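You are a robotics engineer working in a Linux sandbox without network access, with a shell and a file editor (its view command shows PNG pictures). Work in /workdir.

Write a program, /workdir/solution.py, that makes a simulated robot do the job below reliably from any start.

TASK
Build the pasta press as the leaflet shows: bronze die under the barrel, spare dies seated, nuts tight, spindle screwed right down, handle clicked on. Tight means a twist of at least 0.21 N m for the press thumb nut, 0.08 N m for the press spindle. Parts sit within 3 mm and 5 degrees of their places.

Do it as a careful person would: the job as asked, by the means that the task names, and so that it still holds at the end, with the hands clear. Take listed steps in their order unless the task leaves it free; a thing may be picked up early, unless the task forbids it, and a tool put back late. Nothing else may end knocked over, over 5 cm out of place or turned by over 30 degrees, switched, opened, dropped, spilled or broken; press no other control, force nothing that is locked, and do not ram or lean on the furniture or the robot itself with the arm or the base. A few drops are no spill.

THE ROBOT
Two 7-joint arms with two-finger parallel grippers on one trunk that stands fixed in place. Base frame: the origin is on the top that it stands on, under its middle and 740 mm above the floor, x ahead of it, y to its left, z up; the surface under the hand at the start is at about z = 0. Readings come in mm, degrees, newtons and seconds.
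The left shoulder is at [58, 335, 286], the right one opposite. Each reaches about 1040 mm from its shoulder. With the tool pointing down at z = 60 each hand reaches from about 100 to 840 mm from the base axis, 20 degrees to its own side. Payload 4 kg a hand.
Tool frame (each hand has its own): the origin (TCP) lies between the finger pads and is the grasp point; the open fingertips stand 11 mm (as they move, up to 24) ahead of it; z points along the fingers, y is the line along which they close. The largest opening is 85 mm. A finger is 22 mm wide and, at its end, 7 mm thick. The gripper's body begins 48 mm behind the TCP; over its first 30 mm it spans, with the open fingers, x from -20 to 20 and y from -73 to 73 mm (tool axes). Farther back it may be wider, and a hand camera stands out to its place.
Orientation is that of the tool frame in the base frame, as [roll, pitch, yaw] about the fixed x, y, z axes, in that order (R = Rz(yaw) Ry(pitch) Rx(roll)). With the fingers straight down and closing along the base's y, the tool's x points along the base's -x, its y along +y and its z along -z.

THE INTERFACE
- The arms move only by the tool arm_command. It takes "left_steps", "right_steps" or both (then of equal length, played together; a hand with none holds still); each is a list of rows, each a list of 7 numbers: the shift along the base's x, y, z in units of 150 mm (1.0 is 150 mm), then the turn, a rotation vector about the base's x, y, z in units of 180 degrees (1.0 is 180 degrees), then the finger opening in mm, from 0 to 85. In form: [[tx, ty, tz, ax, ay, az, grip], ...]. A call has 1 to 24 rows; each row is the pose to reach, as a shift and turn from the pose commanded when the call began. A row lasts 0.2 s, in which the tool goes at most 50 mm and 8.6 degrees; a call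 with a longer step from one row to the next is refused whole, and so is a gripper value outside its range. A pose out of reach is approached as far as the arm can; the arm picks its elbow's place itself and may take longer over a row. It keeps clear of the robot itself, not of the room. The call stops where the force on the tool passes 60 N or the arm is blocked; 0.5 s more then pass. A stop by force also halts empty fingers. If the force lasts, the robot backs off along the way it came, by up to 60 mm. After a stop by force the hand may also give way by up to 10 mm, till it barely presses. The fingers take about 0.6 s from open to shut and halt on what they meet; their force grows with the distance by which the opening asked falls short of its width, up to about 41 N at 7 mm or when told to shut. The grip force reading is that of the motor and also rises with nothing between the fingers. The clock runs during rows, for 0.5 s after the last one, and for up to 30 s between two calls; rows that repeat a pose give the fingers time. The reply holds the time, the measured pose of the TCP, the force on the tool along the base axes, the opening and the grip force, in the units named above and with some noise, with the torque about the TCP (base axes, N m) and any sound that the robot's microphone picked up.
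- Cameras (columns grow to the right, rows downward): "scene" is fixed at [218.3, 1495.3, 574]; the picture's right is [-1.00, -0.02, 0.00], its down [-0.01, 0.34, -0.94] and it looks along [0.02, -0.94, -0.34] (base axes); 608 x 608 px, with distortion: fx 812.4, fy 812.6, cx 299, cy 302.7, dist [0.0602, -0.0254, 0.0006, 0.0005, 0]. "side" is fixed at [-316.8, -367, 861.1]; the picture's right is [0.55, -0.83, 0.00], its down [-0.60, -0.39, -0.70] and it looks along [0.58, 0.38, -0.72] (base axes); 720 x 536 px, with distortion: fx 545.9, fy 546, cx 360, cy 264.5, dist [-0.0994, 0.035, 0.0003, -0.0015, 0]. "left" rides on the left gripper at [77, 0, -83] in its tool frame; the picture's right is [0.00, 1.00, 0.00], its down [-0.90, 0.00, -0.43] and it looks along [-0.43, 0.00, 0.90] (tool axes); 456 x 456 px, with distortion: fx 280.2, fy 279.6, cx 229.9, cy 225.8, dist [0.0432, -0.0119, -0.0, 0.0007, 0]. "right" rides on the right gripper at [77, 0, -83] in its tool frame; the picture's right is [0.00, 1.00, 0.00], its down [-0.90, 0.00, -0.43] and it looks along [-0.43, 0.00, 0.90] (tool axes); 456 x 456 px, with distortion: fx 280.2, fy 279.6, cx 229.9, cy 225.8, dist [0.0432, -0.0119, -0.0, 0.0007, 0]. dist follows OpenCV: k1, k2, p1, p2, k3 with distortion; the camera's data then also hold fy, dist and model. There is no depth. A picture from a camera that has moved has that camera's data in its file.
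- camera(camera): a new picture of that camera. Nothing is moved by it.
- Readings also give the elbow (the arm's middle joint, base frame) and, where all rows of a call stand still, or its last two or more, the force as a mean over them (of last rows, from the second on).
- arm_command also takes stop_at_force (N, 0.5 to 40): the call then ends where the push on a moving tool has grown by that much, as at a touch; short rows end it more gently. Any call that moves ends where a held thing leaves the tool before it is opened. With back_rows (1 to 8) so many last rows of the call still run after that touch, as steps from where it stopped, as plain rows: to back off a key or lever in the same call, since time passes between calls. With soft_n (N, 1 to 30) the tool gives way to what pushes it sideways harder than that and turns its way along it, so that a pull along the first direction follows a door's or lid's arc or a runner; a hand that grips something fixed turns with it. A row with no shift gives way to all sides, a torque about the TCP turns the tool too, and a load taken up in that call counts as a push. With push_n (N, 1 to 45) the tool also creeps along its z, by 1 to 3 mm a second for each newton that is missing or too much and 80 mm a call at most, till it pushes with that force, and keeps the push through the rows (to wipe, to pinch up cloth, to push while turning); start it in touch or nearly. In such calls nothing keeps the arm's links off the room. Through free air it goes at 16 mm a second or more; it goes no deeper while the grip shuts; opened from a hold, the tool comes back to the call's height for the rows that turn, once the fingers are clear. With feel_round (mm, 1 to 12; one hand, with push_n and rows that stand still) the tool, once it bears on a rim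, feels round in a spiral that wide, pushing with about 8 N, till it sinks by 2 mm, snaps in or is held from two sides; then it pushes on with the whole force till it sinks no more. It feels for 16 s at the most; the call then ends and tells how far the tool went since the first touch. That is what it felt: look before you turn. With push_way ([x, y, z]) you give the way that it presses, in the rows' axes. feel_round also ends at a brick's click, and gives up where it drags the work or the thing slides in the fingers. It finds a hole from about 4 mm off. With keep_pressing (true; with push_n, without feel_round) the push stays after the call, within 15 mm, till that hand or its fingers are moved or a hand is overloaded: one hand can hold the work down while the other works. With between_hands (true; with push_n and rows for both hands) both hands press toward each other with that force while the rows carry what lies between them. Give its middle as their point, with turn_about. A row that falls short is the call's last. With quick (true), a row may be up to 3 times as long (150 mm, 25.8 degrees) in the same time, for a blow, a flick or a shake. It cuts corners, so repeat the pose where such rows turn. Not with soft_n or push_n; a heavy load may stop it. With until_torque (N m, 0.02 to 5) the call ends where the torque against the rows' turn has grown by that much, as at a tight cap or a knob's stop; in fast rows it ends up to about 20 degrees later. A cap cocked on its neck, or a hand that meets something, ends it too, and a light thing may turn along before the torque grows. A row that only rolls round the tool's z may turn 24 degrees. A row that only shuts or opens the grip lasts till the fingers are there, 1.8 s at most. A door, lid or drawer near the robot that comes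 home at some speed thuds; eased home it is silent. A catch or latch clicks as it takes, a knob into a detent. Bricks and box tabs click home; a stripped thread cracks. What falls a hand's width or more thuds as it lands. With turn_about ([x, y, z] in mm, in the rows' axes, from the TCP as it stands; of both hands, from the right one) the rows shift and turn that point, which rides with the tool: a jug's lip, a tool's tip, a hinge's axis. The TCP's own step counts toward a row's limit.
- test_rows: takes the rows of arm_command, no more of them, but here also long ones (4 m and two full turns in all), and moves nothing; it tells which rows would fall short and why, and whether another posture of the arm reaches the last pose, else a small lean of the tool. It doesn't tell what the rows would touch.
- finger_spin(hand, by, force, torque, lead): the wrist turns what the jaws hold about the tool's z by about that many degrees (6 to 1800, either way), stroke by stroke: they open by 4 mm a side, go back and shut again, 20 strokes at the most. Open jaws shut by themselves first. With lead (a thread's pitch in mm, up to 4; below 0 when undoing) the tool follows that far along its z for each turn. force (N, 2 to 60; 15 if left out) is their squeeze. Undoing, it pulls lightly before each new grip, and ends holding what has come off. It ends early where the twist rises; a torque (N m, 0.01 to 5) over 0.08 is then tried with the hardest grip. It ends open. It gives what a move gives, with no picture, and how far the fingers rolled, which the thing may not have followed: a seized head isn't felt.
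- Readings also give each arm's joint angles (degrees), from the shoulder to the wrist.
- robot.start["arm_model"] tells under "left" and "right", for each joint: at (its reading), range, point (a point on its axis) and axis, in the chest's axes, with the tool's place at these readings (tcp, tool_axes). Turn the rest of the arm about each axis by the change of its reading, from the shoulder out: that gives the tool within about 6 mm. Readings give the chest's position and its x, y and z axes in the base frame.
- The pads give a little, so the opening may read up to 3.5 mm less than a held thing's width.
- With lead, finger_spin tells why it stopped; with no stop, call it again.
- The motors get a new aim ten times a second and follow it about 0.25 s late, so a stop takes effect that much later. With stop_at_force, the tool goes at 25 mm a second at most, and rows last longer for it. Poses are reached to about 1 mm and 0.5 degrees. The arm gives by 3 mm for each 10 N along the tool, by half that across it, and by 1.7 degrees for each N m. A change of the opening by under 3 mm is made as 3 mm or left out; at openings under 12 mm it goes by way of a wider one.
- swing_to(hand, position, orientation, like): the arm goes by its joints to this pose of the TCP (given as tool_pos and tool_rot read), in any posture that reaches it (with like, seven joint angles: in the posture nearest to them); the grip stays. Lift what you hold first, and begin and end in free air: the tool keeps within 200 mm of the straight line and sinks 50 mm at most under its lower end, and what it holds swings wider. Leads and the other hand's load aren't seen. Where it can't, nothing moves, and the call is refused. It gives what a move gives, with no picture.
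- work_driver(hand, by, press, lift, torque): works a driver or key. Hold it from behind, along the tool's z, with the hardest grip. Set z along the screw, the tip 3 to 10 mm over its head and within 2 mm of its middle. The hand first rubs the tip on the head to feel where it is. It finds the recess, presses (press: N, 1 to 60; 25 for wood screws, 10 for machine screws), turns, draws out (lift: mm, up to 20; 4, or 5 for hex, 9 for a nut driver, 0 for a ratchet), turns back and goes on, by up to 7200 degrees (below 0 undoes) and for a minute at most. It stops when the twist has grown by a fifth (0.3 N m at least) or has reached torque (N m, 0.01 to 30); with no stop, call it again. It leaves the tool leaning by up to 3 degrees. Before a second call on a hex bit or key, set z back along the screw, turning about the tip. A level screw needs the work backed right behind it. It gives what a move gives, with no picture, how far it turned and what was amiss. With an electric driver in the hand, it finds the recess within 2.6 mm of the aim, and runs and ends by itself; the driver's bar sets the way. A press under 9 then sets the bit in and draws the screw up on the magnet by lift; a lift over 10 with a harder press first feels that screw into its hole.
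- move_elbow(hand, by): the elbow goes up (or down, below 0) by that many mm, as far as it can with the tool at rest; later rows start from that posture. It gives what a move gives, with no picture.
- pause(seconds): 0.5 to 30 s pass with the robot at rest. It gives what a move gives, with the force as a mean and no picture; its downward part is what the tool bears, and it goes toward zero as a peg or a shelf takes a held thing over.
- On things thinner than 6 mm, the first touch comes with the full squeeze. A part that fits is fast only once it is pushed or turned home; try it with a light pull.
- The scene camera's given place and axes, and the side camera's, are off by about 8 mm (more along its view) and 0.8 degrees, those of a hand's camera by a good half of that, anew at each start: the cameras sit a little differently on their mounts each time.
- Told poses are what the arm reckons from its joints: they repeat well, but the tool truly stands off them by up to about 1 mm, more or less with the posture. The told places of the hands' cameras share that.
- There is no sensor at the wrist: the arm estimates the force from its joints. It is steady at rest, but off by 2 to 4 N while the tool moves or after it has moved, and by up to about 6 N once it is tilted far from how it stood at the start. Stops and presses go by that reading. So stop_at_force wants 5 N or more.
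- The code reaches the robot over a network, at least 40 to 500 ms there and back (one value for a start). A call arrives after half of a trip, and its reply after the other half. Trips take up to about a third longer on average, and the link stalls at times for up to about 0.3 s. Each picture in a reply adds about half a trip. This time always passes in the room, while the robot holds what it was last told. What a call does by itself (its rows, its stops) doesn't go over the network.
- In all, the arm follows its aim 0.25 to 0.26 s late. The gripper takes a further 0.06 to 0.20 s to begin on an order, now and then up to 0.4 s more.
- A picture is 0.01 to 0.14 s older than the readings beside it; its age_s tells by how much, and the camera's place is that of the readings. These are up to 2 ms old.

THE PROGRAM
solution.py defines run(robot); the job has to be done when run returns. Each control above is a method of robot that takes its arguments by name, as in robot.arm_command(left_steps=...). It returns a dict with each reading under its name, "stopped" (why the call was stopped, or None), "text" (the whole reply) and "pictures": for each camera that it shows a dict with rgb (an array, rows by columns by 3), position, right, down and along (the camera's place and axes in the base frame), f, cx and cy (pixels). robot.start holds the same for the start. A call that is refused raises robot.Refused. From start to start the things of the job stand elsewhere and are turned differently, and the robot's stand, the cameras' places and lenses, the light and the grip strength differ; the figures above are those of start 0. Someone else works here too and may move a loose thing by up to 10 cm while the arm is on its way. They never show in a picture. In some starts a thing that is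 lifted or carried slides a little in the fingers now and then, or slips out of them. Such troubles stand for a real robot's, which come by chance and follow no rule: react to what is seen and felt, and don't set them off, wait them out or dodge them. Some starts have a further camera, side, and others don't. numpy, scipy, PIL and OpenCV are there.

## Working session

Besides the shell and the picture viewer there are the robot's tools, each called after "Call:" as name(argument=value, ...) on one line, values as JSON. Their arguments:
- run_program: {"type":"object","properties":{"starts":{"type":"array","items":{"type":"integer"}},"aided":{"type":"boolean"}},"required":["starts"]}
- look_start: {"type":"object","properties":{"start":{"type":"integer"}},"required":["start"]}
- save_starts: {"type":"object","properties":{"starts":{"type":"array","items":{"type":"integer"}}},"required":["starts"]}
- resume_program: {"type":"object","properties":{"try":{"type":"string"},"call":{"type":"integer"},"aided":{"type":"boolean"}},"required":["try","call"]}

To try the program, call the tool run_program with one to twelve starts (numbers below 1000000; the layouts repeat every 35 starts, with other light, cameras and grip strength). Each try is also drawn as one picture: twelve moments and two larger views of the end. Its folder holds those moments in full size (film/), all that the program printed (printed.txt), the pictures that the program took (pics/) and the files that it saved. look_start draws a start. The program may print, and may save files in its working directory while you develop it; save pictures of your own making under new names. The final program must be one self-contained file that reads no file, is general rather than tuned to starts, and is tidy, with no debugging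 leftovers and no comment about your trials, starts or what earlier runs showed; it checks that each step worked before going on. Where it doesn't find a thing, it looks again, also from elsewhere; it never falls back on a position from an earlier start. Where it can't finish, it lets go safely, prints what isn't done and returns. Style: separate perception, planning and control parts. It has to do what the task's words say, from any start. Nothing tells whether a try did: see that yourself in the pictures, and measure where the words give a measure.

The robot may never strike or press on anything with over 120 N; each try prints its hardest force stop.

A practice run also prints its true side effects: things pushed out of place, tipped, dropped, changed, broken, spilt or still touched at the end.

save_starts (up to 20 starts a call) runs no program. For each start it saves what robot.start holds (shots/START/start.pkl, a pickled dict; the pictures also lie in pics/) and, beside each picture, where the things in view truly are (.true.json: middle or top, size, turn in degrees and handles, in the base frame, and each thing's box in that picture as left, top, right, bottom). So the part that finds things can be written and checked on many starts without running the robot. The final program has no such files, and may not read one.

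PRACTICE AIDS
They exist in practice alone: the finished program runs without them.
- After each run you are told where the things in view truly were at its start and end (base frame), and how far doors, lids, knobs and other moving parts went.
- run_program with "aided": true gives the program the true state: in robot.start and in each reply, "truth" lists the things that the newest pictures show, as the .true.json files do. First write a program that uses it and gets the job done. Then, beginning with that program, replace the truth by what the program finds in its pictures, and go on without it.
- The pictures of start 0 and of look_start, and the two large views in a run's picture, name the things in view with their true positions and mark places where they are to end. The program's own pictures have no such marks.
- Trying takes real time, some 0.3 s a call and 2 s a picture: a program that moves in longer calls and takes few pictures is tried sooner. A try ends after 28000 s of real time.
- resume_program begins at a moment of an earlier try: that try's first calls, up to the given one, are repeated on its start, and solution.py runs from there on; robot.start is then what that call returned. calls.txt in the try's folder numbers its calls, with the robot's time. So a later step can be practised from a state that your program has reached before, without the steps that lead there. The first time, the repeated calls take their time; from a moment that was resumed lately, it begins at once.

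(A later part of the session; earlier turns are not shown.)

```bash
cd /workdir; cat src/40_scene.py
```

```text
# ======================================================================================
# Perception: the table and what stands on it
# ======================================================================================

CELL = 2.0      # of the plans that are drawn from the pictures


def level_grid(xs, ys, z):
    return np.stack(np.meshgrid(xs, ys, [float(z)], indexing="ij"), axis=-1)[:, :, 0]


def table_edges(views):
    """Where the wooden top ends on the right and on the far side."""
    xs, ys = np.arange(150.0, 950.0, 5.0), np.arange(-1100.0, 400.0, 5.0)
    grid = level_grid(xs, ys, 0)
    seen, wood = np.zeros((2,) + grid.shape[:2])
    for view in views:
        pixels = view.project(grid)
        shown = view.colours(pixels, view.open_at(0)) > 0.9
        seen += shown
        wood += shown & (view.share("pale", pixels) < 0.5)
    near = xs < 700
    right = ys[wood[near].sum(axis=0) > np.maximum(0.5 * seen[near].sum(axis=0), 3)].min()
    inside = ys > right
    far = xs[wood[:, inside].sum(axis=1) > np.maximum(0.2 * seen[:, inside].sum(axis=1), 3)].max()
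    return right, far


class Face:
    """A level patch of one look that a part turns upward: a ring, or a bar along x."""

    def __init__(self, look, level, ring_=None, bar=None, backed=False):
        self.look, self.level, self.ring, self.bar, self.backed = look, level, ring_, bar, backed

    def kernel(self, yaw):
        """Weights that compare the patch with its surroundings in a plan."""
        size = int((max(self.ring or self.bar) * 1.3 + 12) / CELL)
        steps = np.arange(-size, size + 1) * CELL
        x, y, _ = np.moveaxis(carry(turn(-Z * yaw), level_grid(steps, steps, 0)), -1, 0)
        if self.ring:
            out = np.maximum(np.hypot(x, y) - self.ring[1],
                             self.ring[0] - np.hypot(x, y) if self.ring[0] else -99)
        else:
            out = np.maximum(np.abs(x) - self.bar[0], np.abs(y) - self.bar[1])
        inside = ramp(out, 0.5, -1.5) * (out > -14)
        around = ramp(out, 0.5, 2.5) * (out < 7) * (x < self.bar[0] if self.backed else 1)
        return (inside / inside.sum() - around / around.sum()).astype(np.float32)


class Rest:
    """One way in which a part can rest: its pose at the origin and the faces that it shows."""

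    def __init__(self, pose, *faces, turns=None, outline=None):
        self.pose, self.faces, self.outline = pose, faces, outline
        self.turns = turns or (180 if faces[0].bar else 1)

    def settle(self, part, views, known, reach=3):
        """Fit a part that rests in this way; returns how well its edges agree."""
        freedom = {part: ON_LEVEL_TURNING if self.faces[0].bar else ON_LEVEL}
        if self.outline:
            fit(freedom, views, known, (2 * reach, reach), look=self.outline)
        if abs(self.pose[2, 2]) < 0.5:
            fit(freedom, views, known, (1.5 * reach, reach))
        quality, pose = agreement(fit(freedom, views, known, (reach, 2, 1.5))), part.pose
        if quality < 0.45:
            fit(freedom, views, known, (3 * reach, 2 * reach))
            wider = agreement(fit(freedom, views, known, (reach, 2, 1.5)))
            if wider > quality + 0.15:
                return wider
        part.pose = pose
        return quality


def gap_to(part, others):
    return min(other.distance(part.points).min() for other in others)


def prop_up(part, views, known, quality):
    """Fit a part in every way, as it may lie on another; that is kept if it agrees much better."""
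    level = part.pose
    if gap_to(part, known) < 15:
        fit({part: EVERY_WAY}, views, known, (6, 4, 3))
        propped = agreement(fit({part: EVERY_WAY}, views, known, (3, 2, 1.5)))
        if propped > quality + 0.08 and part.points[:, 2].min() > -2 and gap_to(part, known) < 4:
            return propped
    part.pose = level
    return quality


def supported(part, known):
    """Whether a loose part rests on the table or on something known."""
    bottom, usual = (carry(pose, part.shape.hull)[:, 2].min() for pose in (part.pose, part.rest.pose))
    return abs(bottom - usual) < 2.5 or (bottom > -2 and gap_to(part, known) < 4)


def lying(kind, low_end, high_end):
    """The pose of a round part on its side, its ends' middles at these heights."""
    length = SHAPES[kind].high[2]
    rise = np.degrees(np.arcsin((high_end - low_end) / length))
    return shift(z=(low_end + high_end) / 2) @ turn(Y * (90 - rise)) @ shift(z=-length / 2)


def upended(kind):
    return shift(z=SHAPES[kind].high[2]) @ turn(X * 180)


def on_edge(kind, level, tilt=0.0):
    """The pose of a long part that is tipped on its side, with its z = `level` over the origin."""
    pose = turn(Y * tilt) @ turn(X * 90) @ shift(z=-level)
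    return raised(pose, -carry(pose, SHAPES[kind].points)[:, 2].min())


STANDING = np.eye(4)
DIES = ("white die", "red die", "bronze die")
RESTS = {
    "leaflet": [Rest(shift(-5), Face("pale", 4, bar=(5, 210), backed=True))],
    "base": [Rest(STANDING, Face("green", SLAB - 2, bar=(102, 69)), turns=360)],
    "die plate": [Rest(STANDING, Face("green", 12, bar=(88, 28)))],
    "bridge": [Rest(STANDING, Face("green", 12, bar=(88, 18)), Face("brass", 22, (8, 15)))],
    "dish": [Rest(STANDING, Face("pale", 16, bar=(53, 28)), outline="pale")],
    "handle": [Rest(STANDING, Face("brown", 25, bar=(76, 8)))],
    "red die": [Rest(STANDING, Face("red", 15, (0, 20)))],
    "long column": [Rest(shift(z=foot), Face("brass", foot + 100, (4, 8.5))) for foot in (0, RACK_TOP)]
    + [Rest(lying("long column", 8, 8), Face("brass", 11, bar=(50, 7)))],
    "bronze die": [Rest(STANDING, Face("brass", 15, (0, 20)))],
    "piston": [Rest(STANDING, Face("white", 75, (0, 9)), Face("white", 15, (0, 18))),
               Rest(lying("piston", 19.9, 8.9), Face("white", 20, bar=(37, 9)), turns=360)],
    "barrel": [Rest(STANDING, Face("steel", 64, (18.5, 23.5))),
               Rest(lying("barrel", 27.5, 23), Face("steel", 42, bar=(32, 15)), turns=360)],
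    "white die": [Rest(STANDING, Face("white", 15, (0, 20)))],
    "spindle": [Rest(lying("spindle", *ends), Face("steel", 18, bar=(48, 6.5)), turns=360)
                for ends in ((7, 17), (18, 13.5))]
    + [Rest(shift(z=4), Face("steel", 88, (0, 14)), Face("steel", 100, (0, 6)))],
    "short column": [Rest(shift(z=foot), Face("steel", foot + 62, (4.5, 10))) for foot in (0, RACK_TOP)]
    + [Rest(lying("short column", 10, 10), Face("steel", 16, bar=(31, 7)))],
    "nut": [Rest(STANDING, Face("black", 15, (0, 14)))],
}
LOOKS = {kind: ways[0].faces[0].look for kind, ways in RESTS.items()}
# Further ways in which a part may rest after a fall.
OVERTURNED = {
    **{kind: [Rest(lying(kind, 20, 20), Face(LOOKS[kind], 33, bar=(9, 17)))] for kind in DIES},
    "die plate": [Rest(upended("die plate"), Face("green", 12, bar=(88, 28))),
                  Rest(on_edge("die plate", 6), Face("green", 50, bar=(88, 7)), turns=360)],
    "bridge": [Rest(upended("bridge"), Face("green", 22, bar=(88, 18))),
               Rest(on_edge("bridge", 6), Face("green", 32, bar=(88, 7)), turns=360)],
    "dish": [Rest(upended("dish"), Face("pale", 16, bar=(53, 28)), outline="pale"),
             Rest(on_edge("dish", 12), Face("pale", 48, bar=(53, 13)), turns=360, outline="pale"),
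             Rest(STANDING, Face("grey", 20, bar=(53, 28)), outline="grey")],
    "handle": [Rest(shift(z=0.5) @ upended("handle"), Face("brown", 14, bar=(76, 8)))]
    + [Rest(on_edge("handle", 21.5, tilt), Face("brown", 18, bar=(76, 8)), turns=360) for tilt in (-4, 4)],
    "barrel": [Rest(upended("barrel"), Face("steel", 64, (20, 27)))],
    "nut": [Rest(upended("nut"), Face("black", 10, (0, 14))),
            Rest(lying("nut", 14, 14), Face("black", 22, bar=(8, 12)), turns=360)],
}
COUNTS = {"long column": 2, "short column": 2, "nut": 2}


def rests(kind):
    return RESTS[kind] + OVERTURNED.get(kind, [])


class Plan:
    """A stretch of the table seen from above, drawn from several views.

    Parts are sought that rest at the height of its `floor`, also overturned if they have `fallen`.
    """

    def __init__(self, views, xs, ys, floor=0.0, fallen=False):
        self.views, self.xs, self.ys = views, np.arange(*xs, CELL), np.arange(*ys, CELL)
        self.floor, self.fallen = floor, fallen

    def layer(self, look, level, known):
        """How much each cell has a look at that level, by the views that show it.

        The leaflet is left out well below the level too, as its margin and print may pass for parts.
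        """
        grid, total, count = level_grid(self.xs, self.ys, level), 0.0, 0.5
        leaflets = [part for part in known if part.kind == "leaflet"]
        for view in self.views:
            pixels = view.project(grid)
            shown = view.colours(pixels, view.open_at(level, known) * view.open_at(level - 25, leaflets))
            total, count = total + shown * view.share(look, pixels), count + shown
        return total / count

    def places(self, kind, rest, known):
        """Parts that may rest in this way beside the known ones, the likeliest places first."""
        layers = [self.layer(face.look, self.floor + face.level, known) for face in rest.faces]
        best, yaws = np.zeros((2,) + layers[0].shape)
        length = max(rest.faces[0].bar or (100,))
        for yaw in np.arange(0, min(rest.turns, 180), max(2.0, 360 / length)) - 90:
            score = np.mean([cv2.filter2D(layer, -1, face.kernel(yaw), borderType=cv2.BORDER_CONSTANT)
                             for layer, face in zip(layers, rest.faces)], axis=0)
            yaws[score > best] = yaw
            best = np.maximum(best, score)
        peaks = np.argwhere((best == ndimage.maximum_filter(best, 11)) & (best > 0.12))
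        for i, j in sorted(peaks, key=lambda peak: -best[tuple(peak)]):
            for flip in range(0, rest.turns, 180):
                part = Part(kind, planar(self.xs[i], self.ys[j], self.floor, yaws[i, j] + flip) @ rest.pose)
                part.rest, part.score = rest, best[i, j]
                if not any(overlap(part, other, 3.5 + 5 * self.fallen) for other in known):
                    yield part

    def candidates(self, kind, known, count=3):
        """Parts of a kind, fitted to the views, the likeliest first."""
        found = []
        for rest in rests(kind) if self.fallen else RESTS[kind]:
            for part in itertools.islice(self.places(kind, rest, known), count * max(1, rest.turns // 180)):
                views = [view for view in self.views if view.inside(view.project(part.middle), -20)]
                quality = rest.settle(part, views, known)
                if len(views) > 2 and (self.fallen or abs(rest.pose[2, 2]) < 0.5):
                    quality = prop_up(part, views, known, quality)
                part.score *= quality
                part.quality = quality  # dev
                found.append(part)
        return sorted(found, key=lambda part: -part.score)


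def presence(part, views, others):
    """How much of a part's surface has its colour in the views; None if little of it is in view."""
    look = "grey" if LOOKS[part.kind] in ("white", "steel", "black", "pale") else LOOKS[part.kind]
    points, others = part.points, [other for other in others if other is not part]
    points = points + 1.5 * unit(part.middle - points)
    shares = [view.share(look, view.project(shown)) for view in views
              for shown in [points[view.shows(points, others)]] if len(shown) > 0.4 * len(points)]
    return float(np.concatenate(shares).mean()) if shares else None


def believable(part, views, others):
    return supported(part, others) and (presence(part, views, others) or 0) > 0.2


def evidence(part, views, others):
    """How much better than by chance a part's contour lies on edges, weighted by how likely its pose is."""
    contours = fit({part: 0 * ON_LEVEL}, views, others, (1.5,))
    weight = believable(part, views, others) * (0.85 if part.pose[2, 2] < -0.9 else 1.0)
    return weight * np.sqrt(sum(map(len, contours))) * max(agreement(contours) - 0.2, 0)


def polish(part, views, others):
    """Fit a loose part from poses round its own, also turned over, while that makes it agree better."""
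    best, most = part.pose, evidence(part, views, others)
    for _ in range(3):
        start, least, middle = best, most, carry(best, part.shape.middle)
        yaws = (0, -10, 10) if part.rest.turns > 1 else (0,)
        turns = [Z * yaw for yaw in yaws] + [180 * start[:3, 0], 180 * start[:3, 1]]
        poses = [turned_about(start, vector, middle) for vector in turns]
        poses += [moved(start, length * way) for length in (4, 10) for way in (X, -X, Y, -Y)]
        for pose in poses:
            part.pose = pose
            prop_up(part, views, others, part.rest.settle(part, views, others))
            found = evidence(part, views, others)
            if found > most:
                best, most = part.pose, found
        if most <= 1.1 * least:
            break
    part.pose = best


def overlap(one, other, depth=3.5):
    if np.linalg.norm(one.middle - other.middle) > one.shape.radius + other.shape.radius or \
            "rack" in (one.kind, other.kind):
        return False
    return min(one.distance(other.points).min(), other.distance(one.points).min()) < -depth


def rack_under(columns, views, known):
    """The rack, if two long columns stand on its pegs."""
    near, far = sorted((column.pose[:3, 3] for column in columns), key=lambda foot: -foot[1])
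    if min(near[2], far[2]) < 5 or abs(np.linalg.norm(far - near) - 55) > 8:
        return None
    rack = Part("rack", planar(*(near + far)[:2] / 2, 0, heading(far - near)))
    fit({rack: ON_LEVEL_TURNING * [0.1, 0.1, 0, 0, 0, 0.3]}, views, known, (4, 3, 2))
    return rack


def fit_leaflet(leaflet, views, others):
    """Fit the leaflet from several poses along its front, as its printed lines may pass for its sides."""
    start, poses = leaflet.pose, {}
    for aside in range(-36, 37, 12):
        leaflet.pose = start @ shift(y=aside)
        quality = agreement(fit({leaflet: ON_LEVEL_TURNING}, views, others, (8, 5, 3, 2)))
        poses[quality] = leaflet.pose
    leaflet.pose = poses[max(poses)]


def fit_press(press, views, others):
    """Fit the press from a rough pose; returns how well its edges agree."""
    fit({press: ON_LEVEL_TURNING}, views, others, (14, 8), look="green")
    return agreement(fit({press: ON_LEVEL_TURNING}, views, others, (5, 3, 2, 1.5)))


NUDGE = np.array([0.1, 0.1, 0, 0, 0, 0.04])     # tempers a fit where little change is likely
GREEN_KINDS = ("base", "die plate", "bridge")
OTHER_KINDS = ("dish", "handle", "red die", "long column", "bronze die", "piston", "barrel",
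               "white die", "spindle", "short column", "nut")
LOOSE_KINDS = GREEN_KINDS[1:] + OTHER_KINDS
FLOORS = (0.0, 14.0)    # the table, and the tops of the flat things on it
LIKELY = 0.07       # the least score of a part that is believed


class Scene:
    """What is known of the room."""

    def __init__(self):
        self.right_wall = self.far_wall = None
        self.parts = []
        self.mistaken = []      # kinds and places that a closer look did not bear out
        self.unknown = []       # bodies that stand for what has not been seen yet

    @property
    def bodies(self):
        return self.parts + self.unknown

    def all(self, kind):
        return [part for part in self.parts if part.kind == kind]

    def one(self, kind):
        return next(iter(self.all(kind)), None)

    def loose(self, kind):
        return [part for part in self.all(kind) if not part.fitted]

    def fitted(self, step):
        return next((part for part in self.parts if part.step is step), None)

    def lacks(self, kinds):
        return [kind for kind in kinds if len(self.all(kind)) < COUNTS.get(kind, 1)]

    def find_walls(self, views):
        right, self.far_wall = table_edges(views)
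        self.right_wall = right - WINDOW_FRAME

    @property
    def extent(self):
        return (-60, self.far_wall - 15), (self.right_wall + 35, self.right_wall + 1215)

    def table(self, views):
        return Plan(views, *self.extent)

    def find_large(self, views):
        """The leaflet and the green parts, which show even to cameras that are not calibrated."""
        plan = self.table(views)
        for kind in self.lacks(("leaflet",) + GREEN_KINDS):
            part = next(plan.places(kind, RESTS[kind][0], self.parts), None)
            if part and part.score > 0.25:
                self.parts.append(part)

    def calibrate(self, views):
        """Correct the cameras' mounts by the green parts, which they saw from several sides."""
        mounts = list({view.mount: None for view in views})
        green = {part: ON_LEVEL_TURNING for part in self.parts if part.kind in GREEN_KINDS}
        fit(green, views, self.parts, (16, 12, 8, 5), mounts, "green")
        fit(green, views, self.parts, (5, 4, 3), mounts)
        base, poses = self.one("base"), {}
        for flip in (0, 180):
            base.pose = base.pose @ turn(Z * flip)
            quality = agreement(fit({base: ON_LEVEL_TURNING}, views, self.parts, (2,)))
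            poses[quality] = base.pose
        base.pose = poses[max(poses)]
        fit(green, views, self.parts, (4, 3, 2, 2, 1.5, 1.5), mounts)
        for leaflet in self.all("leaflet"):
            fit_leaflet(leaflet, views, self.parts)

    def adopt(self, candidates, least, depth=3.5):
        """Believe in the first of the candidates that are lacking, score enough and have room."""
        for part in candidates:
            if part.score > least and self.lacks([part.kind]) and \
                    not any(overlap(part, other, depth) for other in self.parts):
                self.parts.append(part)

    def find_small(self, plan):
        for kind in self.lacks(LOOSE_KINDS):
            self.adopt(plan.candidates(kind, self.parts, 2 + COUNTS.get(kind, 1)), LIKELY)
            if kind == "long column" and len(self.all(kind)) == 2 and not self.one("rack"):
                self.parts += filter(None, [rack_under(self.all(kind), plan.views, self.parts)])

    def fallen(self, kind, views, xs, ys, count):
        """Parts that may have fallen within a stretch of the table, the likeliest first."""
        parts = [part for floor in FLOORS
                 for part in Plan(views, xs, ys, floor, True).candidates(kind, self.parts, count)
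                 if believable(part, views, self.parts)]
        for part in parts:
            for other, middle in self.mistaken:
                part.score *= 0.3 if other == kind and np.linalg.norm(part.middle - middle) < 40 else 1
        return sorted(parts, key=lambda part: -part.score)

    def find_anew(self, part, views):
        """Decide by close views how a part rests; whether it is there."""
        self.parts.remove(part)
        middle = part.middle
        options = [part] + self.fallen(part.kind, views, *(middle[:2, None] + [-150, 150]), 2)[:2]
        for option in options:
            polish(option, views, self.parts)
        best = max(options, key=lambda option: evidence(option, views, self.parts))
        print("    anew", [(rests(p.kind).index(p.rest), round(float(p.points[:, 2].min())), round(float(evidence(p, views, self.parts)), 1)) for p in options], best.middle.round(), DEV.error(best))  # dev
        there = evidence(best, views, self.parts) > 2.9
        if there:
            self.parts.append(best)
        else:
            self.mistaken.append((part.kind, middle))
        return there

    def confirm(self, part, views):
        """Follow a loose part; whether it is still there, or None if the views don't show it."""
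        if presence(part, views, self.parts) is None:
            return None
        before = part.pose  # dev
        quality = part.rest.settle(part, views, self.parts, 5)
        share = presence(part, views, self.parts) or 0.0
        if len(views) == 1 or quality < 0.35: print("    confirm", part.kind, round(quality, 2), round(share, 2), np.round(part.pose[:3, 3] - before[:3, 3], 1), DEV.error(part))  # dev
        return quality > 0.25 and share > 0.08

    def find_in_place(self, step, views):
        """Look for a part that was lost on its way to its place: it may have dropped there."""
        part = Part(step.kind, raised(self.one("base").pose @ step.place, step.proud))
        if self.follow_fitted(part, views) > 0.35 and (presence(part, views, self.parts) or 0) > 0.15:
            part.rest = RESTS[step.kind][0]
            part.step = step if step.entry > 12 else None
            self.parts.append(part)

    def forget_missing(self, views):
        """Follow the press, and forget the loose parts that are no longer where they were."""
        if self.follow_press(views) is False:
            self.find_press(views)
        for kind in LOOSE_KINDS:
            for part in self.loose(kind):
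                known, share = part.pose, presence(part, views, self.parts)
                if self.confirm(part, views) is False:
                    part.pose = known
                    if share < 0.65:
                        self.parts.remove(part)

    def find_lacking(self, views, least, step):
        """Seek the parts that are lacking; returns those that seem to lie loose."""
        before = list(self.parts)
        if self.lacks([step.kind]) and not self.fitted(step):
            self.find_in_place(step, views)
        for kind in self.lacks(LOOSE_KINDS):
            self.adopt(self.fallen(kind, views, *self.extent, 3), least, 8.0)
        print("    found", [(p.kind, p.middle.round(), round(float(p.score), 2), DEV.error(p)) for p in self.parts if p not in before and not p.fitted], "lacks", self.lacks(LOOSE_KINDS))  # dev
        return [part for part in self.parts if part not in before and not part.fitted]

    @property
    def press(self):
        """The base and all that is fitted to it."""
        return self.all("base") + [part for part in self.parts if part.fitted]

    def move_press(self, pose):
        change = pose @ inverse(self.one("base").pose)
        print("    press", np.round(pose[:2, 3] - self.one("base").pose[:2, 3], 1), round(yaw_of(change), 2), end=" ")  # dev
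        for part in self.press:
            part.pose = change @ part.pose
        print(DEV.error(self.one("base")))  # dev

    def follow_press(self, views):
        """Follow the press, which may have slid; whether it is there, or None if it is hidden."""
        press, others = merged(self.press), [part for part in self.parts if part not in self.press]
        known = press.pose
        contours = fit({press: ON_LEVEL_TURNING * NUDGE}, views, others, (5, 3, 2, 1.5))
        quality, pose = agreement(contours), press.pose
        print("    q", round(quality, 2), sum(map(len, contours)), end="")  # dev
        if sum(map(len, contours)) < 40:
            print()  # dev
            return None
        if quality < 0.45:
            press.pose = known
            wider = fit_press(press, views, others)
            print(" wider", round(wider, 2), end="")  # dev
            if wider > quality + 0.1:
                quality, pose = wider, press.pose
        if quality > 0.25:
            self.move_press(pose)
        return quality > 0.25

    def find_press(self, views):
        """Find the press after it has been moved."""
        press, others = merged(self.press), [part for part in self.parts if part not in self.press]
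        fixed = [part for part in others if part.kind not in LOOSE_KINDS]
        poses = {}
        for base in itertools.islice(self.table(views).places("base", RESTS["base"][0], fixed), 6):
            press.pose = base.pose
            quality = fit_press(press, views, others)
            poses[quality] = press.pose
        if poses and max(poses) > 0.4:
            self.move_press(poses[max(poses)])

    def follow_fitted(self, part, views):
        """Follow a part within the play that it has in its place; returns how well its edges agree."""
        before = part.pose  # dev
        freedom = ON_LEVEL_TURNING if part.kind in BARS else ON_LEVEL
        contours = fit({part: freedom * NUDGE * 2}, views, self.parts, (4, 3, 2, 1.5))
        print("    fitted", part.kind, round(agreement(contours), 2), sum(map(len, contours)), np.round(part.pose[:2, 3] - before[:2, 3], 1), round(yaw_of(part.pose @ inverse(before)), 2), DEV.error(part), presence(part, views, self.parts))  # dev
        return agreement(contours)


class Hold:
    """How a part sits between the fingers (`pose`, in the tool's frame), by the hand's camera.

    The first view is taken while the part still rests, so it shows how a free fit errs.
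    """

    def __init__(self, part, tool, view, others):
        self.part = part
        closing = tool[:3, 1]
        level = np.array([[*unit(np.cross(closing, Z)), 0, 0, 0], [*closing / 2, 0, 0, 0], [0, 0, 0, *Z / 2]])
        before = part.pose  # dev
        fit({part: level}, [view], others, (5, 3, 2, 2))
        self.pose = inverse(tool) @ part.pose
        self.quality, seen = self.fit_from(self.pose, tool, view, others)
        self.error = inverse(self.pose) @ seen
        print("    hold", round(self.quality, 2), np.round((part.pose[:3, 3] - before[:3, 3]) @ tool[:3, :3], 1), "bias", np.round(seen[:3, 3] - self.pose[:3, 3], 1), np.round(turn_of(seen @ inverse(self.pose)), 1), DEV.error(part))  # dev

    def fit_from(self, pose, tool, view, others):
        body = Body(self.part.shape, tool @ pose)
        along, closing, ahead = tool[:3, :3].T
        rows = np.array([[*along * 1.5, 0, 0, 0], [*closing / 2, 0, 0, 0], [*ahead * 1.5, 0, 0, 0],
                         [0, 0, 0, *closing * 2], [0, 0, 0, *body.pose[:3, 2] / 2]])
        others = [other for other in others if other is not self.part]
        for reaches in ((8, 5, 3), (3, 2, 2)):
            contours = fit({body: rows}, [view], others, reaches)
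        return agreement(contours), inverse(tool) @ body.pose

    def follow(self, tool, view, others):
        """Follow the part, which may have slid or tipped; whether it can be made out."""
        expected = self.pose @ self.error
        quality, seen = self.fit_from(expected, tool, view, others)
        print("    held", round(quality, 2), end="")  # dev
        if quality < 0.8 * self.quality:
            least, slides = quality + 0.03, itertools.product(range(-30, 25, 6), (0, -6, 6), (0, -8, 8))
        else:
            least, slides = quality + 0.08, itertools.product(range(-30, 0, 4), [0], [0])
        for up, along, tip in slides:
            other = self.fit_from(shift(along) @ turn(Y * tip) @ expected @ shift(z=up), tool, view, others)
            merit = other[0] - distance(other[1], expected) / 400
            if merit > least:
                least, (quality, seen) = merit, other
                print(" search", round(quality, 2), end="")  # dev
        print(" of", round(self.quality, 2), np.round(seen[:3, 3] - expected[:3, 3], 1), np.round(turn_of(seen @ inverse(expected)), 1), end=" ")  # dev
        if quality < 0.55 * self.quality:
            return False
        if not alike(seen, expected, 1.2, 1.8):
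            print("SLID", end=" ")  # dev
            self.pose = seen @ inverse(self.error)
        self.part.pose = tool @ self.pose
        print(DEV.error(self.part))  # dev
        return True
```

```bash
cd /workdir; cat src/80_builder.py src/90_run.py
```

```text
# ======================================================================================
# Control: building the press
# ======================================================================================

def descent(total, *marks, pace=5.0):
    """Depths for the rows of a way down; they are short around the marks."""
    depths = [0.0]
    while len(depths) < 2 or depths[-1] < total - 1e-6:
        near = min([abs(mark - depths[-1] - 1.5) for mark in marks] + [99])
        depths.append(min(total, depths[-1] + np.clip((near - 3) / 2, 1, pace)))
    return depths[1:]


class Carrier:
    """Takes parts from the table and puts them on the press."""

    def __init__(self, crew):
        self.crew, self.scene = crew, crew.scene
        self.tried = []     # the arms, grips and parts' poses of this step's picks so far

    def tries(self, arm, part, grip):
        return sum(pair == [arm, grip] and distance(pose, part.pose) < 10 for *pair, pose in self.tried)

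    def plan(self, kind, grips, onward, barred=()):
        """The best arm, loose part, grip and reach to take a part from which `onward` has a reach.

        What has been tried in vain counts for less, and pairs of arm and part with no way are barred.
        """
        most, best = -np.inf, None
        for arm, part in itertools.product(self.crew.arms, self.scene.loose(kind)):
            reacher = self.crew.reacher(arm, part)
            for grip in sorted(grips, key=lambda grip: grip.cost):
                bonus = (arm in self.crew.working) * 1.5 - grip.cost
                if (arm, part) in barred or most > 34 + bonus:
                    break
                bonus -= 3 * self.tries(arm, part, grip)
                pick = reacher.to_part(grip, part.pose)
                place = pick and onward(reacher, grip, part)
                if place and pick.merit + place.merit + bonus > most:
                    most, best = pick.merit + place.merit + bonus, (arm, part, grip, pick)
        if best:
            arm, part, grip, pick = best
            print("  plan", arm.name, round(most, 1), "cost", round(grip.cost, 1), np.round(pick.posture))  # dev
            if not self.crew.has_way(arm, grip.opening, pick):
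                print("  barred")  # dev
                return self.plan(kind, grips, onward, [*barred, (arm, part)])
        return best

    def to_place(self, step):
        return lambda reacher, grip, _: reacher.to_place(grip, step, self.scene.one("base"))

    def to_other_hand(self, reacher, grip, part):
        """If the other hand can take a part over from a grip, the reach that would put it back."""
        return counter_grips(part.kind, inverse(grip.pose), grip.width) and reacher.to_part(grip, part.pose)

    def to_free_spot(self, reacher, grip, part, above=0.0):
        spots = free_spots(self.scene, part, reacher.kinematics.shoulder)
        return next(filter(None, (reacher.to_part(grip, raised(spot, above)) for spot in spots)), None)

    def come_over(self, arm, part, grip, reach):
        """Bring the hand over a loose part; returns the tool's pose at it, by a last look."""
        arm.grasp = grip
        arm.grip(grip.opening)
        self.crew.hover(arm, reach)
        expected = part.pose
        view = self.crew.look(arm)
        if not self.scene.confirm(part, [view]):
            DEV.draw(view, [part])  # dev
            self.scene.parts.remove(part)
            raise Trouble(f"the {part.kind} is not where it was")
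        DEV.draw(view, [part])  # dev
        tool = part.pose @ inverse(expected) @ reach.tool
        arm.move(raised(tool, PICK_RISE))
        return tool

    def pick(self, arm, part, grip, reach):
        arm.source = reach, part.pose
        self.tried.append((arm, grip, part.pose))
        tool = self.come_over(arm, part, grip, reach)
        if arm.lower(descent(PICK_RISE - 8)):
            raise Trouble(f"the hand met something over the {part.kind}")
        arm.settle(raised(tool, 6))
        if arm.lower(descent(6, 6)):
            raise Trouble(f"the hand met something beside the {part.kind}")
        arm.grip(0)
        if not arm.holding:
            print("    gap", arm.gap)  # dev
            raise Trouble(f"the fingers missed the {part.kind}")
        view = self.crew.look(arm)
        offset = (inverse(arm.pose) @ tool)[:3, 3] * [1, 0, 1]
        part.pose = arm.pose @ shift(*offset) @ inverse(grip.pose)
        arm.hold = Hold(part, arm.pose, view, self.scene.parts)
        DEV.draw(view, [part])  # dev
        self.crew.withdraw(arm)

    def release(self, arm):
        arm.hold = None
        arm.grip(arm.grasp.opening)

    def set_on_table(self, arm):
        """Lower the held part onto a free spot of the table; False if there is none.

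        Where it bears too early, something is in the way, unless a second spot feels just the same.
        """
        part, grip, spare, levels = arm.part, arm.grasp.holding(arm.hold.pose), 5.0, []
        while reach := self.to_free_spot(self.crew.reacher(arm, part), grip, part, spare):
            self.crew.hover(arm, reach)
            arm.lower(descent(PICK_RISE + spare + OVERTRAVEL, PICK_RISE + spare))
            level = arm.pose[2, 3] - reach.tool[2, 3]
            if level < spare or any(abs(level - other) < 3 for other in levels):
                part.pose, part.rest = raised(reach.tool @ arm.hold.pose, -spare), laid_rest(part.kind)
                return True
            levels.append(level)
            self.crew.withdraw(arm)
            self.scene.unknown.append(Body(part.shape, reach.tool @ arm.hold.pose))
        return False

    def put_down(self, arm):
        """Leave the held part on a free spot of the table, or else put it back where it was."""
        if not self.set_on_table(arm):
            if not arm.source:
                raise Trouble(f"there is no free spot for the {arm.part.kind}")
            reach, arm.part.pose = arm.source
            self.crew.hover(arm, reach)
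            arm.lower(descent(PICK_RISE + OVERTRAVEL, PICK_RISE))
        self.release(arm)
        self.crew.withdraw(arm)

    def let_go(self, arm):
        """Lower the held part straight down till it meets something, and leave it there."""
        height = max(Body(arm.part.shape, arm.pose @ arm.hold.pose).points[:, 2].min(), 0)
        arm.reach = Reach(raised(arm.aim, -1), raised(arm.aim, max(PICK_RISE - height, 0)), arm.joints)
        arm.lower(descent(height + OVERTRAVEL, height))
        self.release(arm)
        self.crew.withdraw(arm)

    def look_at_hold(self, arm):
        view = self.crew.look(arm)
        if not arm.hold.follow(arm.pose, view, self.scene.parts):
            DEV.draw(view, [arm.part])  # dev
            raise Trouble(f"the {arm.part.kind} can't be made out between the fingers")
        return view

    def hand_over(self, giver):
        """Let the other hand take the held part, the right way up; returns that hand's arm."""
        crew, taker, hold = self.crew, self.crew.other(giver), giver.hold
        counters = counter_grips(hold.part.kind, hold.pose, giver.gap)
        poses = meeting_poses(crew.router(giver), crew.router(taker), [tool for _, tool in counters])
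        if not (poses and crew.travel(giver, poses, room=MARGIN)):
            raise Trouble(f"the hands can't meet with the {hold.part.kind}")
        self.look_at_hold(giver)
        for grip, tool in counter_grips(hold.part.kind, hold.pose, giver.gap):
            reach = crew.reacher(taker, hold.part).along_tool(giver.pose @ tool)
            if reach:
                break
        else:
            raise Trouble(f"the other hand can't get at the {hold.part.kind}")
        print("    meet", giver.pose[:3, 3].round(), giver.joints.round(), reach.posture.round())  # dev
        taker.grasp = grip
        taker.grip(grip.opening)
        crew.hover(taker, reach)
        taker.settle(moved(reach.tool, 35 * reach.back))
        crew.look(taker)  # dev
        met = taker.lower(descent(35, pace=3), reach.back)
        print("    taker", met, np.round((inverse(reach.tool) @ taker.pose)[:3, 3], 1))  # dev
        if met:
            raise Trouble(f"the other hand met something beside the {hold.part.kind}")
        taker.grip(0)
        if not taker.holding:
            raise Trouble(f"the other hand missed the {hold.part.kind}")
        hold.pose, taker.hold, taker.reach = inverse(taker.pose) @ hold.part.pose, hold, None
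        taker.source = None
        giver.reach = Reach(giver.aim, giver.aim @ shift(z=-PICK_RISE), giver.joints)
        self.release(giver)
        crew.withdraw(giver)
        crew.look(taker)  # dev
        return taker

    def draw_out(self, kind):
        """Draw a part out of a tight spot, with the fingertips on its top."""
        arms = sorted(self.crew.arms, key=lambda arm: arm not in self.crew.working)
        for part, arm in itertools.product(self.scene.loose(kind), arms):
            reacher = self.crew.reacher(arm, part)
            spots = free_spots(self.scene, part, arm.kinematics.shoulder)
            reach = spots and reacher.to_top(part)
            offset = reacher.way_out(part, reach, spots[0][:3, 3]) if reach else None
            if offset is not None and self.crew.has_way(arm, 0, reach):
                print("    draw", arm.name, offset.round())  # dev
                tool = self.come_over(arm, part, SHUT, reach)
                arm.lower(descent(PICK_RISE + tool[2, 3] - fingertip(0) - 4, PICK_RISE))
                arm.push(10, rows=4)
                arm.move(moved(arm.aim, offset), step=3, push_n=10, push_way=[0, 0, -1])
                part.pose = moved(part.pose, offset)
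                return self.crew.withdraw(arm)
        return None

    def make_takeable(self, kind):
        """Shift, stand up or turn over a part that can't be taken to its place as it lies."""
        if plan := self.plan(kind, GRIPS[kind] + SHIFTING_GRIPS[kind], self.to_free_spot):
            self.pick(*plan)
            self.put_down(plan[0])
        elif plan := self.plan(kind, TURNING_GRIPS[kind], self.to_other_hand):
            self.pick(*plan)
            self.put_down(self.hand_over(plan[0]))
        else:
            self.draw_out(kind)
            raise Trouble(f"no hand could take the {kind} as it lay")

    def fetch(self, step):
        """Take the part for a step; returns the arm that holds it."""
        for _ in range(4):
            if plan := self.plan(step.kind, GRIPS[step.kind], self.to_place(step)):
                self.pick(*plan)
                return plan[0]
            if not self.crew.make_room(self.scene.loose(step.kind) + self.scene.all("base")):
                self.make_takeable(step.kind)
        raise Trouble(f"no hand can take the {step.kind} to its place")

    def hover(self, arm, step):
        """Hold the part over its place; returns the reach, and a view from there."""
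        scene, part = self.scene, arm.part
        for _ in range(3):
            reach = self.crew.reacher(arm, part).to_place(arm.grasp, step, scene.one("base"))
            if not reach:
                raise Trouble(f"the {part.kind} can't be taken to its place")
            self.crew.hover(arm, reach)
            view = self.look_at_hold(arm)
            if alike(arm.hold.pose, inverse(arm.grasp.pose), 6, 4):
                return reach, view
            DEV.draw(view, [part])  # dev
            arm.grasp = arm.grasp.holding(arm.hold.pose)
            self.crew.withdraw(arm)
        raise Trouble(f"the {part.kind} keeps sliding in the fingers")

    def approach(self, arm, step):
        """Bring the held part just over its entry; returns its place."""
        scene, base = self.scene, self.scene.one("base")
        reach, view = self.hover(arm, step)
        twin = inverse(raised(base.pose @ step.place, step.slide)) @ reach.tool @ inverse(arm.grasp.pose)
        if scene.follow_press([view]) is False:
            DEV.draw(view, scene.press + [arm.part])  # dev
            raise Trouble("the press is not where it was")
        place = base.pose @ step.place @ twin
        if step.mate != "base":
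            mate = scene.one(step.mate)
            scene.follow_fitted(mate, [view])
            place[:2, 3] = mate.pose[:2, 3]
        DEV.draw(view, scene.press + [arm.part])  # dev
        over = raised(place @ inverse(arm.hold.pose), step.entry + 4)
        arm.move(raised(over, SLIDE), step=15)
        if arm.lower(descent(SLIDE)):
            over[2, 3] = arm.pose[2, 3] + 4
        arm.settle(over)
        return place

    def insert(self, arm, step, tool):
        """Lower the held part, feeling round where it bears; whether it got to where it belongs."""
        goal, last = tool[2, 3] + step.slide + step.proud, np.inf
        while True:
            above = arm.pose[2, 3] - goal
            entry = arm.pose[2, 3] - tool[2, 3] - step.entry
            met = arm.lower(descent(above + OVERTRAVEL * (step.slide == 0), entry, above))
            above = arm.pose[2, 3] - goal
            print("    insert", met, "above", round(above, 1), np.round(arm.pose[:2, 3] - tool[:2, 3], 1), arm.reading("ft_force"))  # dev
            if above < 2.2:
                return met or step.slide > 0
            if above > last - 1.0:
                return above < min(5, (step.entry - step.proud) / 2)
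            last = above
            arm.push(10, rows=2, feel_round=4)
            print("    feel", round(arm.pose[2, 3] - goal, 1), np.round(arm.pose[:2, 3] - tool[:2, 3], 1))  # dev

    def place(self, arm, step):
        scene, part = self.scene, arm.part
        for _ in range(2):
            place = self.approach(arm, step)
            if self.insert(arm, step, place @ inverse(arm.hold.pose)):
                break
            self.crew.look(arm)  # dev
            self.crew.withdraw(arm)
        else:
            raise Trouble(f"the {step.kind} doesn't go in")
        self.release(arm)
        part.pose, part.step = raised(place, step.proud), step
        arm.move(raised(arm.aim, min(55, arm.reach.top[2, 3] - arm.aim[2, 3])), step=15)
        view = self.crew.look(arm)
        scene.follow_press([view])
        scene.follow_fitted(part, [view])
        DEV.draw(view, scene.press)  # dev
        self.crew.withdraw(arm)
        share = presence(part, [view], scene.parts)
        if share is not None and share < 0.08:
            scene.parts.remove(part)
            raise Trouble(f"the {step.kind} is not seen in its place")


STROKES = (170, 120, 80, 50, 30)
FEELER = 16.0       # the opening at which the fingertips bear on a part's top beside its pin or rod


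class Fastener:
    """Screws or pushes home the parts that stand proud of their places."""

    def __init__(self, crew):
        self.crew, self.scene = crew, crew.scene

    def hover(self, part, grip, strokes):
        """Bring a hand over a part; returns its arm, the stroke, and the tool's pose at home."""
        crew, base, opening = self.crew, self.scene.one("base"), max(grip.opening, 50)
        for stroke in strokes:
            reaches = {arm: crew.reacher(arm, part).to_place(grip, part.step, base, stroke)
                       for arm in crew.arms}
            able = sorted((arm for arm in crew.arms if reaches[arm]),
                          key=lambda arm: -reaches[arm].merit - 3 * (arm in crew.working))
            if arm := next((arm for arm in able if crew.has_way(arm, opening, reaches[arm])), None):
                break
        else:
            raise Trouble(f"no hand has room to fasten the {part.kind}")
        print("  fasten", arm.name, stroke, round(reaches[arm].merit, 1), np.round(reaches[arm].posture))  # dev
        arm.grasp = grip
        arm.grip(opening)
        crew.hover(arm, reaches[arm])
        view = crew.look(arm)
        if self.scene.follow_press([view]) is False:
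            raise Trouble("the press is not where it was")
        self.scene.follow_fitted(part, [view])
        DEV.draw(view, self.scene.press)  # dev
        arm.grip(grip.opening)
        tool = reaches[arm].tool.copy()
        tool[:2, 3] = part.pose[:2, 3]
        return arm, stroke, tool

    def feel(self, arm, part, tool, opening):
        """Set the fingertips on a part's top; returns how far it stands above its place."""
        place = (self.scene.one("base").pose @ part.step.place)[2, 3]
        level = place + part.step.fastening.top + fingertip(opening)
        above = part.step.proud + 5
        arm.move(raised(arm.aim, level + above - arm.aim[2, 3]), step=15)
        arm.grip(opening)
        arm.settle(raised(tool, level + above - tool[2, 3]), within=0.6)
        if not arm.lower(descent(above + OVERTRAVEL, above - part.pose[2, 3] + place, pace=2)):
            raise Trouble(f"the {part.kind} is not felt in its place")
        height = arm.pose[2, 3] - level
        print("    feel top", round(height, 1))  # dev
        part.pose = raised(part.pose, place + height - part.pose[2, 3])
        return height

    def run_down(self, arm, tool, height, stroke, fastening):
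        """Screw stroke by stroke; whether the torque was reached."""
        rolled = 0.0
        for _ in range(int((height / fastening.pitch + 1.5) * 360 / stroke) + 1):
            arm.roll(-rolled)
            arm.settle(raised(tool, max(height, 0)), within=0.8)
            rolled, tight = arm.spin(stroke, fastening)
            height -= fastening.pitch * rolled / 360
            rolled = wrap(yaw_of(tool) - yaw_of(arm.pose) - 90) + 90
            if tight:
                print("    tight at", round(height, 1), "t", self.crew.link.readings["time_s"])  # dev
                break
        arm.roll(-rolled)
        return tight

    def screw(self, part):
        grip, fastening = GRIPS[part.kind][0], part.step.fastening
        arm, stroke, tool = self.hover(part, grip, STROKES)
        height = self.feel(arm, part, tool, FEELER)
        for _ in range(3):
            arm.move(raised(arm.aim, 4))
            arm.grip(grip.opening)
            if arm.lower(descent(arm.aim[2, 3] - tool[2, 3] - max(height, 0))):
                raise Trouble(f"the hand met something beside the {part.kind}")
            tight = self.run_down(arm, tool, height, stroke, fastening)
            height = self.feel(arm, part, tool, FEELER)
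            if tight and height < 1.5:
                return self.crew.withdraw(arm)
        raise Trouble(f"the {part.kind} doesn't go home")

    def click(self, part, snaps):
        """Push a part till more than so many snaps have been heard."""
        arm, _, tool = self.hover(part, SHUT, (0,))
        self.feel(arm, part, tool, 0)
        for force in (30, 45):
            if self.crew.link.snaps <= snaps:
                arm.push(force)
                print("    push", force, self.crew.link.snaps - snaps, np.round(arm.pose[:3, 3] - tool[:3, 3], 1), arm.reading("ft_force"))  # dev
        height = self.feel(arm, part, tool, 0)
        self.crew.withdraw(arm)
        if self.crew.link.snaps <= snaps or height > 2.0:
            raise Trouble(f"the {part.kind} doesn't click on")


class Builder:
    """Works through the leaflet's steps, and sets things right where one goes wrong."""

    def __init__(self, robot):
        self.scene = Scene()
        self.crew = Crew(robot, self.scene)
        self.scout, self.carrier, self.fastener = Scout(self.crew), Carrier(self.crew), Fastener(self.crew)
        self.done = []

    def work(self, step, snaps):
        if not self.scene.fitted(step):
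            self.carrier.place(self.carrier.fetch(step), step)
        if step.fastening and step.fastening.pitch:
            self.fastener.screw(self.scene.fitted(step))
        elif step.fastening:
            self.fastener.click(self.scene.fitted(step), snaps)

    def free_hand(self, arm):
        """Put down what a hand still holds, forget what it has lost, and take it up into the clear."""
        if arm.hold and arm.holding:
            self.crew.withdraw(arm)
            self.carrier.put_down(arm)
        elif arm.grasp:
            if arm.hold:
                self.scene.parts.remove(arm.part)
            self.carrier.release(arm)
            self.crew.withdraw(arm)

    def recover(self, step):
        """Free the hands after a trouble and look at what has become of the things round them."""
        arms = sorted(self.crew.working, key=lambda arm: bool(arm.hold))
        spot = arms[-1].pose[:3, 3]
        print("   recover", arms[-1].name, spot, arms[-1].gap, "t", self.crew.link.readings["time_s"], "call", DEV.calls)  # dev
        for arm in arms:
            self.free_hand(arm)
        self.scout.look_again(arms[-1], spot, step)

    def persist(self, step):
        print("STEP", step.kind, self.crew.link.readings["time_s"], "call", DEV.calls)  # dev
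        snaps, self.scene.mistaken, self.carrier.tried = self.crew.link.snaps, [], []
        for attempt in range(10):
            try:
                if attempt:
                    self.recover(step)
                return self.work(step, snaps)
            except Trouble as trouble:
                print(f"{step.kind}: {trouble}")
        raise Trouble(f"the {step.kind} could not be fitted")

    def build(self):
        self.scout.survey()
        for step in STEPS:
            DEV.save(self, STEPS.index(step))  # dev
            self.persist(step)
            self.done.append(step)

    def put_away(self, arm):
        try:
            self.free_hand(arm)
        except Trouble:
            if arm.hold and arm.holding:
                self.carrier.let_go(arm)
        self.crew.rest(arm)

    def finish(self):
        """Let go, take the hands clear, and tell what isn't done."""
        for arm in sorted(self.crew.working, key=lambda arm: bool(arm.hold)):
            try:
                if arm in self.crew.working:
                    self.put_away(arm)
            except Trouble as trouble:
                print(f"The {arm.name} hand is not put away: {trouble}")
        left = [step.kind for step in STEPS if step not in self.done]
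        print("Not done: " + ", ".join(left) if left else "The pasta press is built.")


def run(robot):
    builder = Builder(robot)
    try:
        builder.build()
    except Exception as error:      # whatever stops the job, the hands still have to be freed
        print(f"Stopped: {error}")
    builder.finish()
```

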